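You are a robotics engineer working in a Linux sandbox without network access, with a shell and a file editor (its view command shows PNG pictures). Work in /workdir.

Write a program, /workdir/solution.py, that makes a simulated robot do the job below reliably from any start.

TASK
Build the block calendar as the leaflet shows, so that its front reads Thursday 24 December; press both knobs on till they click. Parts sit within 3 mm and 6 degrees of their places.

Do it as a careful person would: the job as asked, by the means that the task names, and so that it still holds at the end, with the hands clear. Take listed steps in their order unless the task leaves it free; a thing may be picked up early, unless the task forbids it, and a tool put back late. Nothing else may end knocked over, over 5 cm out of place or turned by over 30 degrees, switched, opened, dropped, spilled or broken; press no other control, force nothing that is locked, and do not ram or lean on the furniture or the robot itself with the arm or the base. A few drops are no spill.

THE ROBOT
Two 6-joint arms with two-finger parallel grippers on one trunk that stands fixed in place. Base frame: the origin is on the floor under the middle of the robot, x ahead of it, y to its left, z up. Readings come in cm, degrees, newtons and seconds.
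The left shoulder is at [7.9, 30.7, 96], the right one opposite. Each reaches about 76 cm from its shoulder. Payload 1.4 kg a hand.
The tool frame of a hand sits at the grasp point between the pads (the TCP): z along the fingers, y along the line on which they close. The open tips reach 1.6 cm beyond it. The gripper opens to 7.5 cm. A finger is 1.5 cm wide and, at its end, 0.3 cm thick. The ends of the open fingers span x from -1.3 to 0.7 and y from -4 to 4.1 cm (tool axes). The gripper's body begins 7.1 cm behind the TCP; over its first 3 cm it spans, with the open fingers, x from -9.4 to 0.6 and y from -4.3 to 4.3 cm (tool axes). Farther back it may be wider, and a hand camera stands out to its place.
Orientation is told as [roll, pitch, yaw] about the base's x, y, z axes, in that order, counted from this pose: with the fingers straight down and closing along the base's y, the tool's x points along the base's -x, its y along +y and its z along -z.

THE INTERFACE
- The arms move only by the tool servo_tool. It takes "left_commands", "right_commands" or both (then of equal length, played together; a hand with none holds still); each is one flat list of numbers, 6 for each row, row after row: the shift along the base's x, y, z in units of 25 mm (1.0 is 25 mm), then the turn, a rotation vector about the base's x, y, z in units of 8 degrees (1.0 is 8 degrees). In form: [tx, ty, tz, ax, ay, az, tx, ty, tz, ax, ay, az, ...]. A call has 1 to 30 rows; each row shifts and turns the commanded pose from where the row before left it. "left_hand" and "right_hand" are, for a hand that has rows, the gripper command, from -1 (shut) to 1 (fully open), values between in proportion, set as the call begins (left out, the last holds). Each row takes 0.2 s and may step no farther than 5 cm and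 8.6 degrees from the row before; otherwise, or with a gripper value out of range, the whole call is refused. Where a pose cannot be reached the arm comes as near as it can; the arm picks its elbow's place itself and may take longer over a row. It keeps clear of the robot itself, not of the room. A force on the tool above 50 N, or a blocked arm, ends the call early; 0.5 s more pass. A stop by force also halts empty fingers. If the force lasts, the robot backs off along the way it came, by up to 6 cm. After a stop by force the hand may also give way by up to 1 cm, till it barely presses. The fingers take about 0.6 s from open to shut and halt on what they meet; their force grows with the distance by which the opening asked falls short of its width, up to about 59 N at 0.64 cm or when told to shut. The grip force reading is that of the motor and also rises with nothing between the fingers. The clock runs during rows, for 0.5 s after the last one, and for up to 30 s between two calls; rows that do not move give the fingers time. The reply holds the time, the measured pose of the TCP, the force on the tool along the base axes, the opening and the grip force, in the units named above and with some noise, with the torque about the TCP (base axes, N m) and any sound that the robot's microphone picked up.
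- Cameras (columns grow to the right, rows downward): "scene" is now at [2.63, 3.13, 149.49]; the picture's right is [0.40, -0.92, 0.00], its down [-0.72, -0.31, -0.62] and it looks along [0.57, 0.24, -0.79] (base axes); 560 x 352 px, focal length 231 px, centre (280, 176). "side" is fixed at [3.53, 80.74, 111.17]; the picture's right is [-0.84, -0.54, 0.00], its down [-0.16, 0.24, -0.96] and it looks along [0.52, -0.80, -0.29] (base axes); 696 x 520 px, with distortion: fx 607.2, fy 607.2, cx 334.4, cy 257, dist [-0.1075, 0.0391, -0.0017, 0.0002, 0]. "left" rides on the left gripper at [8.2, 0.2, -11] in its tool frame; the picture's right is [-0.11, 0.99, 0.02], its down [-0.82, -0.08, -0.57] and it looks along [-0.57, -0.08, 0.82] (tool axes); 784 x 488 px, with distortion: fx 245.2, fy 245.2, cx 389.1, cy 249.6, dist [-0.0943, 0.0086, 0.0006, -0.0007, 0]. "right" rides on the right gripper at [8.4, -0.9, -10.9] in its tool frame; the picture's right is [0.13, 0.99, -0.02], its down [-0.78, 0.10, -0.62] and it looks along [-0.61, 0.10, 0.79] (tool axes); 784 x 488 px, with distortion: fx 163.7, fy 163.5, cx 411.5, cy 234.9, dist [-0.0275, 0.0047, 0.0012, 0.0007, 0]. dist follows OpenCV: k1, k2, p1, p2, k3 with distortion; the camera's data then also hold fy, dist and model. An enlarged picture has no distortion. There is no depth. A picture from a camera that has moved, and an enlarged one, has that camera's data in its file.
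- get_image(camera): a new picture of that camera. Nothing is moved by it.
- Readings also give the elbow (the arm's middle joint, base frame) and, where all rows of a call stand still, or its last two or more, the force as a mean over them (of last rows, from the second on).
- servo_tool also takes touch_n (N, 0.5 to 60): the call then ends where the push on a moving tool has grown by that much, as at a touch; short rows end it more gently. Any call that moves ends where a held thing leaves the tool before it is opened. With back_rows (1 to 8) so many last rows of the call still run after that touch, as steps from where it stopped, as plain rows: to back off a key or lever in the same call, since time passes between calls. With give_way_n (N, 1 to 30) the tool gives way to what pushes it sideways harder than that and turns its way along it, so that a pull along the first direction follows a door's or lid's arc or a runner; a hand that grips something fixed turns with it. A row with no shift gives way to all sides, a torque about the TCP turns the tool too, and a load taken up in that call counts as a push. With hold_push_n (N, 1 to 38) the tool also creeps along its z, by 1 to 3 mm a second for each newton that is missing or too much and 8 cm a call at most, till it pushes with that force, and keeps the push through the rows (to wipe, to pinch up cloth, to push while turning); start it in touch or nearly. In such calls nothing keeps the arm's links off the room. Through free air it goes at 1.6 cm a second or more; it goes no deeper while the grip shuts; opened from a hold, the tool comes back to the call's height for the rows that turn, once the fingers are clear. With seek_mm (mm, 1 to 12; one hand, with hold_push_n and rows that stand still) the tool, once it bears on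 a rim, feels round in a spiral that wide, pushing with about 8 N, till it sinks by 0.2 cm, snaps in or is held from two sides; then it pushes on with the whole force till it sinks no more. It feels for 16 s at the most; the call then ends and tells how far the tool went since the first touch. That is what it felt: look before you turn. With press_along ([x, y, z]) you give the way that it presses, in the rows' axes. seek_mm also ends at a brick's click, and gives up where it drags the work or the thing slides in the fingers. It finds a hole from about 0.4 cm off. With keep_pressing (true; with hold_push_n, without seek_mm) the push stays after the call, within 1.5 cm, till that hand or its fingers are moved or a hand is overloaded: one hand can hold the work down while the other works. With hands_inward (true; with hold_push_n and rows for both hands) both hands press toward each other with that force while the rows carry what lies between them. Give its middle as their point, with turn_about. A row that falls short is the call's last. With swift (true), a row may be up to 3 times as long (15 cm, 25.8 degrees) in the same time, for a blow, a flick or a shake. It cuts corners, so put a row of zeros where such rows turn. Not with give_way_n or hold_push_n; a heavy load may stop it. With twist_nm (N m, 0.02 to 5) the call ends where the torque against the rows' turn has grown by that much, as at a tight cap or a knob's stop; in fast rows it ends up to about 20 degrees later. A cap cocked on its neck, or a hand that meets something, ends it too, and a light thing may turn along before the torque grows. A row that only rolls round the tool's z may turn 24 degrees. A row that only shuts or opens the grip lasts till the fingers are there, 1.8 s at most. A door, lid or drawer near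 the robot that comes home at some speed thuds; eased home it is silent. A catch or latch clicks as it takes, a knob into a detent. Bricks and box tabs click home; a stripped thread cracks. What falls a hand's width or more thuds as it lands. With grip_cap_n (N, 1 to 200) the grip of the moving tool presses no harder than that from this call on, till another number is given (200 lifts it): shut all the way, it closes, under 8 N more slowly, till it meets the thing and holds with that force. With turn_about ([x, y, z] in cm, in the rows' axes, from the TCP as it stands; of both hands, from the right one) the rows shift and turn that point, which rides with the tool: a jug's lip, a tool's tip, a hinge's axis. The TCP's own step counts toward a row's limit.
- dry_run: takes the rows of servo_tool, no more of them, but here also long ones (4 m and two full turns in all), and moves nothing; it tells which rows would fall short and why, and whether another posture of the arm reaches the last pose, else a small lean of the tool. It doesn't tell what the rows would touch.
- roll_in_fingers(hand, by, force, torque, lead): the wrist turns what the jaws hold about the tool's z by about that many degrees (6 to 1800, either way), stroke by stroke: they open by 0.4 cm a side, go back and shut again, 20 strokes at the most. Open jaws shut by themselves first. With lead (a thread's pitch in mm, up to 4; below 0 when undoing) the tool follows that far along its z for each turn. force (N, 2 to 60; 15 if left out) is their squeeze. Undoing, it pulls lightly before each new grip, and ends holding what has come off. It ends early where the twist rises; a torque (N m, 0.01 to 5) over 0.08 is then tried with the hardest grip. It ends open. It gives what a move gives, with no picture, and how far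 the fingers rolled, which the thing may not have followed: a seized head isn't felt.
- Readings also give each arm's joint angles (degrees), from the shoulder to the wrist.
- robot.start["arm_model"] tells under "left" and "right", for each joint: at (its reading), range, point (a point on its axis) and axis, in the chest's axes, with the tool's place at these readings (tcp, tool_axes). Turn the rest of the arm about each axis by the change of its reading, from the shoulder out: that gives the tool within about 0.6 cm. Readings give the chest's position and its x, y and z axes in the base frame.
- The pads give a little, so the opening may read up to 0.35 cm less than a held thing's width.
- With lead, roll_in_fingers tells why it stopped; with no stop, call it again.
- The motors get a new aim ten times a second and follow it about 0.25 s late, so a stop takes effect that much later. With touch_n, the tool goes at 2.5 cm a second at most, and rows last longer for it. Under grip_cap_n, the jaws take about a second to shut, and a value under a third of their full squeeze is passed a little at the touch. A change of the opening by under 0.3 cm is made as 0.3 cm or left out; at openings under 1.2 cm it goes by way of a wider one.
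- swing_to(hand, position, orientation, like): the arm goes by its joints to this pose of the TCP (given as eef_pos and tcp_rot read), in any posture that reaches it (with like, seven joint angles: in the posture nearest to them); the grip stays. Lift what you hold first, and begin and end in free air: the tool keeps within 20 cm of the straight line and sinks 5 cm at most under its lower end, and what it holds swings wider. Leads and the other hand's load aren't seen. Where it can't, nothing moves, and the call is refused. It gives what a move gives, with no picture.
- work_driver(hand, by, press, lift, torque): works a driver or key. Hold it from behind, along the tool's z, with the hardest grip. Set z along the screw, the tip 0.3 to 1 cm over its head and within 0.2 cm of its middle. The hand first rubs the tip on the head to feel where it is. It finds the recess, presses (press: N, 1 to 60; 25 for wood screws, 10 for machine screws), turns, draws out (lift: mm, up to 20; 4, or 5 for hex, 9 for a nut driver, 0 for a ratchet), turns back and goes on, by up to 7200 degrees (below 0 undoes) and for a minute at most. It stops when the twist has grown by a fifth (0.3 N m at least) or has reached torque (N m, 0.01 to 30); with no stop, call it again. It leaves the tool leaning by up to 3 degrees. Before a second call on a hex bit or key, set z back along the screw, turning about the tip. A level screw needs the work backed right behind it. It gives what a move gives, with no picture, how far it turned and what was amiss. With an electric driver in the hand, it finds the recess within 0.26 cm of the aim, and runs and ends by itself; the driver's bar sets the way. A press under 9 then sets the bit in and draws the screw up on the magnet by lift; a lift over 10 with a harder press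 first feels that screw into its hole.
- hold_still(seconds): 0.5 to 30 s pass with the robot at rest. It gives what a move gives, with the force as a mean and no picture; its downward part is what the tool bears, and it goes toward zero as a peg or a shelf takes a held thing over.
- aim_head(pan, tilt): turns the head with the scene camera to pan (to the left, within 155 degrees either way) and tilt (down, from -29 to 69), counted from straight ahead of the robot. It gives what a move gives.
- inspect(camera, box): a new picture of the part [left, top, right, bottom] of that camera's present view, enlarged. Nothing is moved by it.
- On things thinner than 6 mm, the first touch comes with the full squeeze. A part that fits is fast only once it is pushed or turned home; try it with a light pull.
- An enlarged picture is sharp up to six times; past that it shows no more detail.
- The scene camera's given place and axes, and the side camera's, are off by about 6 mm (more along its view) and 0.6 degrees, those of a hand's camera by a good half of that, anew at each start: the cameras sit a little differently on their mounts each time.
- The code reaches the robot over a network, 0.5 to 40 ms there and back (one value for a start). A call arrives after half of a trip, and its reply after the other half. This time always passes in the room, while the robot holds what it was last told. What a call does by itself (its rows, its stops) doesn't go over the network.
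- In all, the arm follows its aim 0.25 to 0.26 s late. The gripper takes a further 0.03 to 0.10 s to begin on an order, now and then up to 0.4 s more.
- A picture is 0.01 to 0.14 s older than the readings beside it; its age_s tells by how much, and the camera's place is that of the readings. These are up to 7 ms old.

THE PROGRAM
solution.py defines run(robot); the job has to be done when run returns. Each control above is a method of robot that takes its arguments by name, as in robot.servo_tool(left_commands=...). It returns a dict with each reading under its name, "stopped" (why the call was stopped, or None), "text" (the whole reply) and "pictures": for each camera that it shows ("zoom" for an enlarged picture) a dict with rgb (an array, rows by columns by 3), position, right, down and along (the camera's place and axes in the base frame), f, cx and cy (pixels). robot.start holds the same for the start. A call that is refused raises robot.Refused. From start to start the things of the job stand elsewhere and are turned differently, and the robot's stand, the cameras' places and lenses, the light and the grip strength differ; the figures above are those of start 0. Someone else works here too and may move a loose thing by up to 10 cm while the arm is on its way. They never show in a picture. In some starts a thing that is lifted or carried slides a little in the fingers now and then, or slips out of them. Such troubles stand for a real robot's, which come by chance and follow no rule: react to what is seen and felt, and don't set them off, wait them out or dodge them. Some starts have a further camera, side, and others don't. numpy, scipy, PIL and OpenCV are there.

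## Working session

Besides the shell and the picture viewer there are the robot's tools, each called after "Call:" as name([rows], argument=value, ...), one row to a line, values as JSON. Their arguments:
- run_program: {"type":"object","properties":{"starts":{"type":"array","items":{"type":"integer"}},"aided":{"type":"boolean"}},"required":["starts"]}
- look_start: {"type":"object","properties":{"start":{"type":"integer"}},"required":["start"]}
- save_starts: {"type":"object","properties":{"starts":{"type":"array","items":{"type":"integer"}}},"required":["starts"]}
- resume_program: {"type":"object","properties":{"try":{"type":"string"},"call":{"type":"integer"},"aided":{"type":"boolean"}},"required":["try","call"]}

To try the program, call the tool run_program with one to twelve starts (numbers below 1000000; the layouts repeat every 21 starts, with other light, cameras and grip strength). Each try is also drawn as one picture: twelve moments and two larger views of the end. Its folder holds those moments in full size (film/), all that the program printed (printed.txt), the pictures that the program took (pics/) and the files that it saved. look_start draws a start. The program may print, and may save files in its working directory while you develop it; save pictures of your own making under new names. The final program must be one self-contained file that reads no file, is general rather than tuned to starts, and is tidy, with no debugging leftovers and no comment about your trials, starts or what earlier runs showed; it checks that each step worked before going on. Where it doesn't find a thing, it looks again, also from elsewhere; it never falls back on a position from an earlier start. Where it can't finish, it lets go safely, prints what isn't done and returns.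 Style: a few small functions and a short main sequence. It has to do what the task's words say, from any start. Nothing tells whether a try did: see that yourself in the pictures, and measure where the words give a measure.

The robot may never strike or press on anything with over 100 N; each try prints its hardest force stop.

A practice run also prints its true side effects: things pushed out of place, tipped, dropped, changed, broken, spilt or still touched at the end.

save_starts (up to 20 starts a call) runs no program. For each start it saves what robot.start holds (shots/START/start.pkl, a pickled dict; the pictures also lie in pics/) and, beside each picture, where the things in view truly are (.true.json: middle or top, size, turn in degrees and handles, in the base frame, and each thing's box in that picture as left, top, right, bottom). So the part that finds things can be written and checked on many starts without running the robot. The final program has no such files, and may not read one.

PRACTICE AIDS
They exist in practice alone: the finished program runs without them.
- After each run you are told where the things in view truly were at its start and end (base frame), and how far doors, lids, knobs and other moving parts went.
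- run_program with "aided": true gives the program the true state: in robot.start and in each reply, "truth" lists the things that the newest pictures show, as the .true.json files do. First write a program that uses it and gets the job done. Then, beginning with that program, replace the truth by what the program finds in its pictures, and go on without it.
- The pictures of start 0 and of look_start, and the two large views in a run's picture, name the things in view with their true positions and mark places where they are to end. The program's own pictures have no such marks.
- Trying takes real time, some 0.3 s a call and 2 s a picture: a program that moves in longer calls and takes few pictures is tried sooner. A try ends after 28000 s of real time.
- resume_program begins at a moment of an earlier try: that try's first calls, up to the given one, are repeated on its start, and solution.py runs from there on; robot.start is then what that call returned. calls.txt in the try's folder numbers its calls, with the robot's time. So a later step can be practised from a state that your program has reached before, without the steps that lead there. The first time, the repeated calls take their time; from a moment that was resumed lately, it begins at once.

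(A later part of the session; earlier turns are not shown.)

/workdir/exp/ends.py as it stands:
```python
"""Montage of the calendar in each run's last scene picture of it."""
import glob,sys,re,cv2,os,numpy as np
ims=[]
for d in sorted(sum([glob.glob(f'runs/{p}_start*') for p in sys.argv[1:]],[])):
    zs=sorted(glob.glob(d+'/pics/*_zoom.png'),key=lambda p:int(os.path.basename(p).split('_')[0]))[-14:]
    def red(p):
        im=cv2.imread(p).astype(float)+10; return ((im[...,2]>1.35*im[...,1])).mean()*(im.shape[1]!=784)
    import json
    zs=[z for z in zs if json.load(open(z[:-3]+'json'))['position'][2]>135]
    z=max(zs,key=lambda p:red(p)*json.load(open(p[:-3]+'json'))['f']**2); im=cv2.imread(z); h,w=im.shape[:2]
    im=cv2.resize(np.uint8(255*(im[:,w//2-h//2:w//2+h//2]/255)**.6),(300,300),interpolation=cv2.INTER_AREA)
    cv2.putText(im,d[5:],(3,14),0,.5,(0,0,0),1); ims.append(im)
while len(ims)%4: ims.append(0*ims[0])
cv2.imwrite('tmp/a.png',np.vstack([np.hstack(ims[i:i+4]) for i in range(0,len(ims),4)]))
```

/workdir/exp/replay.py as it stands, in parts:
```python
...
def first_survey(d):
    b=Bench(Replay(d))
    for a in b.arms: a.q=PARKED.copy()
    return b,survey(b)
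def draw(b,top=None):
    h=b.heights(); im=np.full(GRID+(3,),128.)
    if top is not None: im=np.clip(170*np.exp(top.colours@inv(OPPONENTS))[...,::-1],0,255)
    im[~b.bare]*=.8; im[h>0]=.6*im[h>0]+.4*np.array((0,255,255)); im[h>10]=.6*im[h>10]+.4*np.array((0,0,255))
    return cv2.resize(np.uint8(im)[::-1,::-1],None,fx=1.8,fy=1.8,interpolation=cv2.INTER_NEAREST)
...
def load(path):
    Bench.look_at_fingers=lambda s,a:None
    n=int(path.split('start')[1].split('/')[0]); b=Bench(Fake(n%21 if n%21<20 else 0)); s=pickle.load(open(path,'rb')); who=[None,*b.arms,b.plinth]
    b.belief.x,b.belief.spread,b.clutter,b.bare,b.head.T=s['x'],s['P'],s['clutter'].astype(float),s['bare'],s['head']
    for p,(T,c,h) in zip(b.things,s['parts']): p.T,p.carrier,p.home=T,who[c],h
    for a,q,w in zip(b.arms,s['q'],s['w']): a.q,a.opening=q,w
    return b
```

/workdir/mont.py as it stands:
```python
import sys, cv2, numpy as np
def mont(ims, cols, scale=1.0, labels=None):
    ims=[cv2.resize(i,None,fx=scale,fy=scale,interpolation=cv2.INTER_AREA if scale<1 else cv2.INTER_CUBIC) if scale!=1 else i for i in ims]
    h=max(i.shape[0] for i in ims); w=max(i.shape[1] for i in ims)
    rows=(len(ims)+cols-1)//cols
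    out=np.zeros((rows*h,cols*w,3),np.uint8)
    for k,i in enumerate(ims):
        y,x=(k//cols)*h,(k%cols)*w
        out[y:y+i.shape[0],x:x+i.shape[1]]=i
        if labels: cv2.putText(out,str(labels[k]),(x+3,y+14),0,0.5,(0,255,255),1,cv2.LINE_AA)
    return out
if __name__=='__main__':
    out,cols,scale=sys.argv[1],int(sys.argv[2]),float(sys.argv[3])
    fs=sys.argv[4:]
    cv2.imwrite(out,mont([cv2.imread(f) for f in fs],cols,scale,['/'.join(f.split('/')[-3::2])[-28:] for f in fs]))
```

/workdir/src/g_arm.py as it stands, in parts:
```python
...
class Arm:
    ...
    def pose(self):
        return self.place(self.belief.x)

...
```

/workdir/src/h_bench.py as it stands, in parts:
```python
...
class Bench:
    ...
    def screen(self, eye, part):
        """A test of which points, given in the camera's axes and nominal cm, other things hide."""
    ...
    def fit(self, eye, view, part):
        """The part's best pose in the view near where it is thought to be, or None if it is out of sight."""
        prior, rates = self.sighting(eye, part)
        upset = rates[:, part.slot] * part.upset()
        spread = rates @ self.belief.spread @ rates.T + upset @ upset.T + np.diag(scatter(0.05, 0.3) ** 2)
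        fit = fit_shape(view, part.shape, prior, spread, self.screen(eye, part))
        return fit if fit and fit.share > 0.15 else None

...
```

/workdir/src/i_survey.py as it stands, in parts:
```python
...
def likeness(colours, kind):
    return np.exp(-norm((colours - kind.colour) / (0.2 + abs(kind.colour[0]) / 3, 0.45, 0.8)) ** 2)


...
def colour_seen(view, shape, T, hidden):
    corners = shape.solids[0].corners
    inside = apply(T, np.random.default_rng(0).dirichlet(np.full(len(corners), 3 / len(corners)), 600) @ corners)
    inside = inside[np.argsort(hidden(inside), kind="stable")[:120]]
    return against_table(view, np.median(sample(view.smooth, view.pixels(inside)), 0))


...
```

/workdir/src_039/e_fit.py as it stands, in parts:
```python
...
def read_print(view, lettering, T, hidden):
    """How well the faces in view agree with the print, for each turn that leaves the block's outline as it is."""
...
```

```bash
cd /workdir && cp -r src src_043; ls runs/043_start{49,57,59}/*.pkl; python3 - <<'E'
exec(open('exp/replay.py').read())
import os,glob
os.system('rm -f tmp/*.png')
ims=[draw(load(glob.glob(f'runs/043_start{n}/state*.pkl')[0])) for n in (57,59)]
ims2=[draw(*first_survey(f'runs/043_start{n}')) for n in (57,59)]
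cv2.imwrite('tmp/b.png',np.vstack([np.hstack(ims),np.hstack(ims2)]))
E
grep -n "nowhere" -B40 runs/043_start49/log.txt | grep "knob\|peer"; cp tmp/b.png /tmp/b.png; python3 exp/ends.py 043; cp /tmp/b.png tmp/b.png
```

```text
runs/043_start49/state651.pkl
runs/043_start57/state270.pkl
runs/043_start59/state60.pkl
467-> survey ['knob'] call 591 t=542
475-      v595 s knob        True m0.97 sh1.00 chi0 [0.04 0.01 0.27] [0.  0.  0.1]
476-      v596 s knob        True m0.93 sh1.00 chi0 [-0.11 -0.03  0.34] [-0.1 -0.  -0.1]
479-> peer [] call 607 t=552
481-    recognise r knob 1 NOT FOUND
482-> peer [] call 611 t=560
484-    recognise r knob 2 NOT FOUND
485-> peer [] call 617 t=568
487-    recognise l knob 3 NOT FOUND
488-> peer [] call 626 t=582
489-    recognise r knob 6 NOT FOUND
490-> peer [] call 636 t=598
492-    recognise l knob 1 NOT FOUND
493-> peer [] call 642 t=608
494-    recognise r knob 5 NOT FOUND
495:Setback: the knob is nowhere to be seen
```

View /workdir/tmp/b.png

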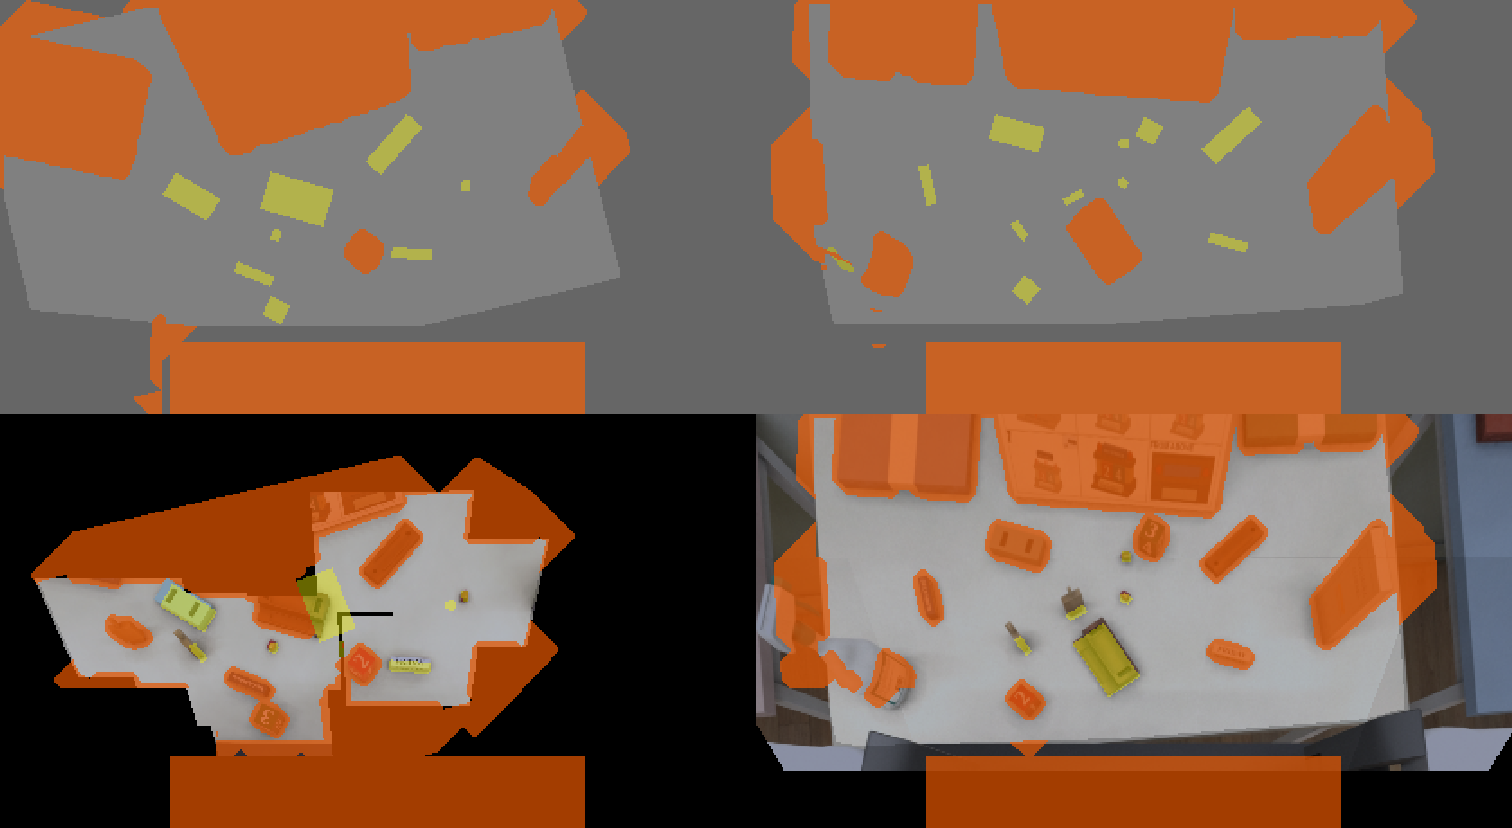

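View /workdir/tmp/a.png

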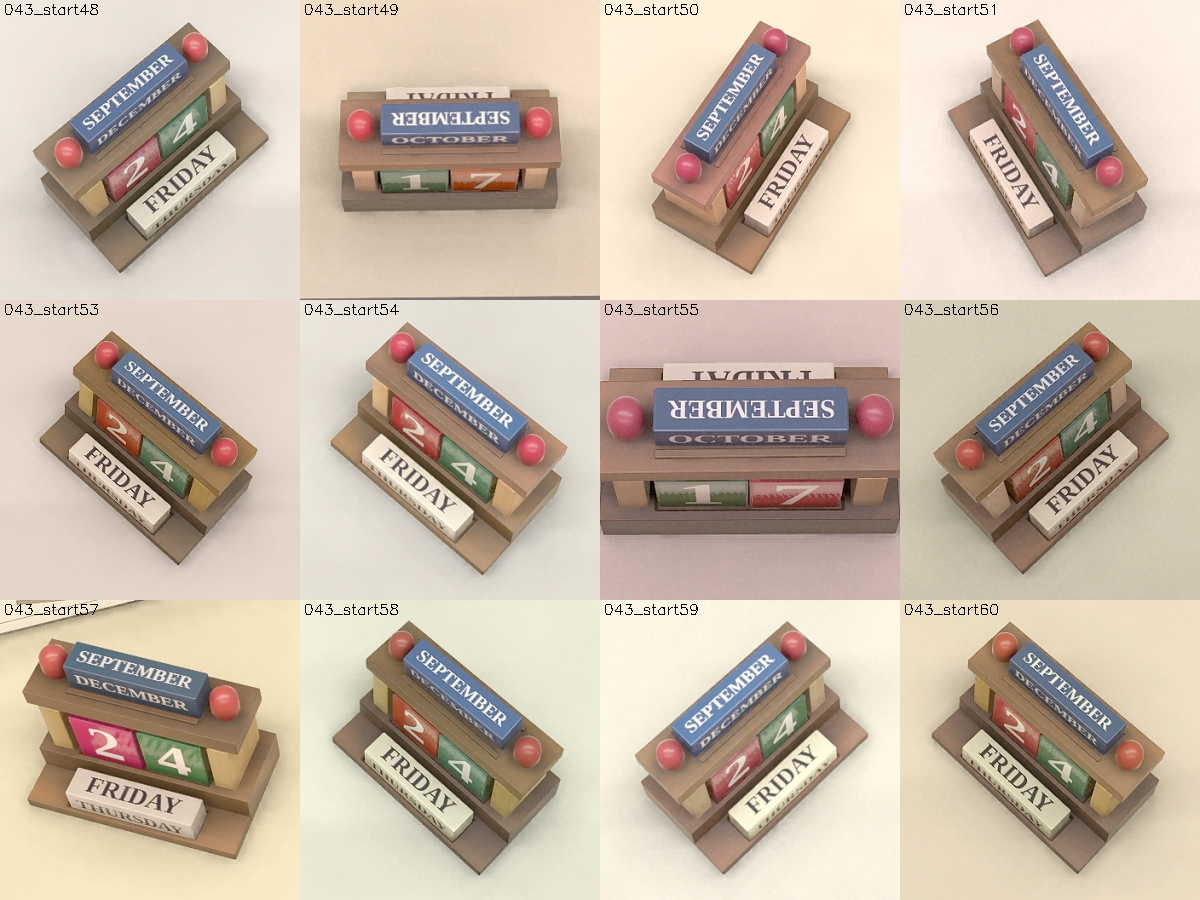

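```bash
cd /workdir && grep -n "recognise\|Setback\|^> plan" runs/043_start57/log.txt | head -30 | cut -c1-150;  grep -n "recognise\|Setback\|^> plan" runs/043_start59/log.txt | head -20| cut -c1-150; grep -c "NOT FOUND" runs/043_start*/log.txt runs/039_start*/log.txt | tr '\n' ' '; cat exp/fake.py; sed -n 478,482p runs/043_start49/log.txt
```

```text
5:    recognise s plinth 6 [49.82 11.39 75.71] up [-0. -0.  1.]
7:    recognise s post holder 6 [48.94 42.04 75.27] up [ 0. -0.  1.]
9:    recognise s rail 6 [60.4  -3.15 74.97] up [-0. -0.  1.]
10:    recognise s red cube 6 NOT FOUND
12:    recognise s green cube 6 [23.47 23.12 76.37] up [-0.  0.  1.]
14:    recognise s post 6 [41.56 52.67 78.29] up [-0. -0.  1.]
16:    recognise s post 6 [39.08 39.78 78.32] up [-0.  0.  1.]
18:    recognise s weekday bar 6 [36.03 -7.22 75.31] up [ 0. -0.  1.]
20:    recognise s month bar 6 [31.54 27.93 75.32] up [-0. -1.  0.]
22:    recognise s knob 6 [ 51.26 -19.35  75.17] up [1. 0. 0.]
24:    recognise s knob 6 [40.27 23.03 75.17] up [ 1.  0. -0.]
25:> plan_plinth [] 0.8s at [49.79 11.33 75.61] up [ 0. -0.  1.] left q [20. 69. 43. 62. 95. 41.] tilt 7.0 to [48.2 18.6] up [0. 0. 1.] yaw -105.0 til
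50:    recognise s red cube 2 NOT FOUND
51:> plan_part ['post'] 0.6s at [41.6  52.96 77.53] up [ 0. -0.  1.] left q [-32.  45.  84.  43.  88. -19.] tilt 7.0 home
95:    recognise s red cube 4 NOT FOUND
96:> plan_part ['post'] 0.6s at [38.79 39.39 77.92] up [0. 0. 1.] left q [ -9.  32. 109.  40.  90. -60.] tilt 0.0 home
154:    recognise s red cube 3 NOT FOUND
155:    recognise s red cube 6 propped NOT FOUND
159:    recognise l red cube 6 NOT FOUND
164:    recognise l red cube 6 [34.82  3.1  75.73] up [-0. -1. -0.]
165:> plan_part ['red cube'] -> None
167:Setback: neither hand gets at the red cube
181:> plan_part ['red cube'] 4.5s at [34.99  2.95 75.87] up [-0. -1. -0.] left q [ 42.  39.  99.  41.  75. -84.] tilt 15.0 to [35.  15.4] up [ 0.   -0
196:> plan_part ['red cube'] 0.8s at [34.74 15.16 75.89] up [ 0. -0.  1.] left q [ 28.  35. 107.  38.  90.  -4.] tilt 0.0 home
260:> plan_part ['green cube'] 0.6s at [23.22 22.71 75.77] up [-0. -0.  1.] left q [ 10.   6. 152.  22.  90.  73.] tilt 0.0 home
324:> plan_part ['weekday bar'] 0.4s at [35.73 -7.43 74.52] up [ 0. -0.  1.] left q [ 53.  60.  63.  51.  85. -40.] tilt 8.0 home
395:> plan_part ['rail'] 1.0s at [59.98 -3.44 74.23] up [-0. -0.  1.] left q [30. 67. 62.  6. 82. -8.] tilt 45.0 to [31.4  1.8] up [0. 0. 1.] yaw 120.
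406:> plan_part ['rail'] 0.6s at [31.87  1.23 74.25] up [0. 0. 1.] left q [ 49.  49.  88.  43.  90. -10.] tilt 0.0 home
472:    recognise r knob 1 [ 51.49 -19.05  74.35] up [ 1.  0. -0.]
473:> plan_part ['knob'] 3.2s at [ 51.49 -19.05  74.35] up [ 1.  0. -0.] right q [13. 59. 67. 47. 92. 14.] tilt 7.0 to [27.4  7. ] up [1. 0. 0.] yaw -
5:    recognise s plinth 6 NOT FOUND
7:    recognise s post holder 6 [62.2  25.04 75.04] up [0. 0. 1.]
9:    recognise s rail 6 [ 61.54 -21.69  74.84] up [-0.  0.  1.]
11:    recognise s red cube 6 [27.58 23.77 76.22] up [-0. -1. -0.]
13:    recognise s green cube 6 [62.62 -3.53 76.23] up [0. 0. 1.]
15:    recognise s post 6 [48.08 13.21 78.13] up [-0. -0.  1.]
17:    recognise s post 6 [40.79 25.12 78.15] up [-0.  0.  1.]
19:    recognise s weekday bar 6 [ 38.25 -20.84  75.24] up [ 0. -0.  1.]
21:    recognise s month bar 6 [50.79 45.51 75.23] up [-0. -1.  0.]
23:    recognise s knob 2 [60.02  2.25 75.08] up [ 1.  0. -0.]
25:    recognise s knob 1 [51.36  2.42 75.08] up [ 1.   -0.    0.01]
26:    recognise s plinth 6 propped NOT FOUND
31:    recognise l plinth 4 [37.6   6.8  74.95] up [-0.  0.  1.]
32:> plan_plinth [] -> None
34:Setback: neither hand gets at the plinth
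48:> plan_plinth [] 1.1s at [37.66  6.63 75.49] up [0. 0. 1.] right q [48. 53. 75. 37. 93. 13.] tilt 15.0 to [32.6  7. ] up [0. 0. 1.] yaw -45.0 tilt 
75:> plan_part ['post'] 0.9s at [48.67 13.56 77.62] up [ 0. -0.  1.] left q [19. 52. 72. 51. 96. 47.] tilt 8.0 home
129:> plan_part ['post'] 0.8s at [41.01 25.73 77.56] up [-0. -0.  1.] left q [ 12.  36. 102.  42.  90. -42.] tilt 0.0 home
182:> plan_part ['red cube'] 6.3s at [27.78 24.35 75.72] up [ 0. -1. -0.] left q [-11.  45. 113.  53.  67.  34.] tilt 38.0 to [43.8 32.2] up [0. 0. 1.
195:> plan_part ['red cube'] 1.5s at [44.01 32.17 75.75] up [-0.  0.  1.] left q [  0.  44.  91.  45.  90. -30.] tilt 0.0 home
runs/043_start48/log.txt:1 runs/043_start49/log.txt:6 runs/043_start50/log.txt:0 runs/043_start51/log.txt:0 runs/043_start53/log.txt:0 runs/043_start54/log.txt:0 runs/043_start55/log.txt:0 runs/043_start56/log.txt:1 runs/043_start57/log.txt:6 runs/043_start58/log.txt:0 runs/043_start59/log.txt:2 runs/043_start60/log.txt:0 runs/039_start22/log.txt:0 runs/039_start29/log.txt:0 runs/039_start31/log.txt:0 runs/039_start32/log.txt:0 runs/039_start36/log.txt:0 runs/039_start38/log.txt:0 runs/039_start42/log.txt:0 runs/039_start43/log.txt:1 runs/039_start44/log.txt:0 runs/039_start45/log.txt:1 runs/039_start46/log.txt:0 runs/039_start47/log.txt:1 """Offline bench from the true places: python3 -i exp/fake.py ; b=bench_of(7)"""
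import glob,json,pickle,time,sys
exec('\n\n'.join(open(f).read() for f in sorted(glob.glob('/workdir/src/*.py'))))
np.set_printoptions(precision=2, suppress=True, linewidth=200)
NAMES={'plinth':'calendar plinth','post':'side post','red cube':'red number cube','green cube':'green number cube','weekday bar':'weekday bar','rail':'top rail','knob':'red knob','month bar':'month bar','post holder':'post holder'}
class Fake:
    def __init__(s,n): s.start=pickle.load(open(f'/workdir/shots/{n}/start.pkl','rb'))
    def aim_head(s,**k): pass
    def hold_still(s,**k): pass
    def get_image(s,camera): return s.start
def things_of(n):
    things=list(pickle.load(open(f'/workdir/data/s{n%21}.pkl','rb'))['truth'])
    for f in glob.glob(f'/workdir/shots/{n%21}/pics/*.true.json'):
        for t in json.load(open(f))['things']:
            if not any(t['name']==o['name'] and (norm(np.subtract(t['centre'],o['centre']))<2 or t['name'] not in('side post','red knob')) for o in things): things.append(t)
    return things
def bench_of(n):
    b=Bench(Fake(n)); things=things_of(n)
    pl=[t for t in things if t['name']=='calendar plinth'][0]
    b.belief.x[b.sizes]=pl['foot_top_z'][0],pl['size'][0]/14.04
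    left=list(things)
    for part in b.things:
        for t in left:
            if t['name']==NAMES[part.kind.name]:
                left.remove(t); T=pose(t['centre'],rad(t['yaw'])*Z)
                if t['tilt']>45: T=T@ON_END[1] if 'knob' in t['name'] else T@FACE_UP
                part.T=b.grounded(part,T); break
    b.bare[50:]=True
    for t in left:
        if 'centre' not in t or 'size' not in t: continue
        sz=t['size'] if t['name']!='post holder' else [11,5.5,5]
        b.clutter=np.maximum(b.clutter,footprint(apply(pose(t['centre'],rad(t['yaw'])*Z),box(*sz).corners))*(t['foot_top_z'][1]-t['foot_top_z'][0]))
    for a in b.arms: a.q=PARKED.copy()
    b.left=left
    return b
def show(b,part,r):
    if r is None or r.arm is None: return r and 'stay'
    tl=lambda T: int(np.degrees(np.arccos(min(1,-T[2,2]))))
    s=f"{r.arm.name[0]}{tl(part.pose@r.grip)}"
    return s+('>H' if r.release is None else f">{r.release[0,3]:.0f},{r.release[1,3]:.0f}/{tl(r.release@r.grip)}")
def survey_bench(n):
    b=bench_of(n); d=b.data=pickle.load(open(f'/workdir/data/s{n}.pkl','rb')); b.head.T=camera_pose(d['full']); b.head.lens=d['full']
    b.views=[View(p) for p in [d['full']]+d['tiles']]; return b
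      v598 s post holder True m0.93 sh1.00 chi0 [-0.01  0.    0.02] [-0.  -0.   0.2]
> peer [] call 607 t=552
      v610 r month bar   True m0.88 sh1.00 chi1 [ 0.   -0.34 -0.01] [ 0.2 -0.1 -0.2]
    recognise r knob 1 NOT FOUND
> peer [] call 611 t=560
```

```bash
cd /workdir && cat > exp/why.py <<'E'
exec(open('/workdir/exp/replay.py').read())
want=sys.argv[2]
_c=convincing
def convincing(bench,eye,view,part,fit):
    r=_c(bench,eye,view,part,fit)
    if part.kind.name==want and fit.match>.5:
        h=bench.screen(eye,part); c=colour_seen(view,part.shape,fit.T,h)
        print('  ',r,part.pose[:3,3],f'm{fit.match:.2f} sh{fit.share:.2f}',c,likeness(c,part.kind).round(2),part.shape.lettering and read_print(view,part.shape.lettering,fit.T,h).max())
    return r
_r=recognise
def recognise(bench,eye,part,points,**k):
    if part.kind.name==want: print(np.array(points))
    r=_r(bench,eye,part,points,**k)
    if part.kind.name==want: sys.exit()
    return r
first_survey(sys.argv[1])
E
python3 exp/why.py runs/043_start57 "red cube"; python3 exp/why.py runs/043_start59 plinth; rm -f tmp/*.png; python3 mont.py tmp/a.png 3 0.8 runs/043_start49/v0611.jpg runs/043_start49/v0595.jpg runs/043_start59/v0020.jpg runs/043_start59/v0021.jpg runs/043_start59/v0022.jpg
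```

```text
[[ 39.92  23.13  76.34]
 [ 50.8  -18.85  76.34]
 [ 33.7    3.3   76.34]
 [ 41.47  52.67  76.34]
 [ 38.75  39.84  76.34]
 [ 48.86 -34.79  76.34]]
   False [35.2   3.3  76.36] m0.95 sh1.00 [ 1.31  0.8  -1.35] 0.07 1.9119947676222142
   False [35.2   3.3  76.36] m0.95 sh1.00 [ 1.31  0.8  -1.35] 0.06 1.9134674528422952
   False [34.2   3.3  76.36] m0.95 sh1.00 [ 1.31  0.8  -1.35] 0.07 1.9119303719014724
   False [34.2   3.05 76.36] m0.95 sh1.00 [ 1.32  0.8  -1.35] 0.06 1.9145492708453895
   False [40.75 39.84 76.36] m0.55 sh1.00 [ 0.07 -0.02 -0.3 ] 0.02 0.6007981380309001
   False [40.75 39.34 76.36] m0.54 sh1.00 [ 0.07 -0.03 -0.3 ] 0.02 0.5760084873339744
   False [ 51.11 -36.54  76.36] m0.54 sh1.00 [ 0.05  0.   -0.47] 0.02 0.2731757667996262
   False [ 50.86 -37.54  76.36] m0.51 sh1.00 [ 0.05  0.02 -0.48] 0.02 0.04817726199309327
   False [ 50.61 -37.04  76.36] m0.53 sh1.00 [ 0.05  0.05 -0.44] 0.02 0.41736442623059916
   False [ 50.61 -37.04  76.36] m0.51 sh1.00 [ 0.06  0.06 -0.46] 0.03 0.4210648309124422
[[ 37.59   6.09  75.3 ]
 [ 61.56 -22.21  75.3 ]
 [ 50.95 -46.19  75.3 ]
 [ 41.91  25.35  75.3 ]
 [ 76.89 -10.02  75.3 ]
 [ 31.69  52.08  75.3 ]]
   True [37.59  5.84 75.27] m0.90 sh1.00 [ 0.33 -0.14 -0.89] 0.95 None
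   True [37.09  5.84 75.27] m0.90 sh1.00 [ 0.33 -0.14 -0.89] 0.95 None
   False [38.59  4.09 75.27] m0.70 sh1.00 [ 0.3  -0.14 -0.9 ] 0.98 None
   False [37.59  5.34 75.27] m0.70 sh1.00 [ 0.3  -0.14 -0.9 ] 0.98 None
   True [38.34  5.09 75.27] m0.90 sh1.00 [ 0.33 -0.14 -0.89] 0.95 None
```

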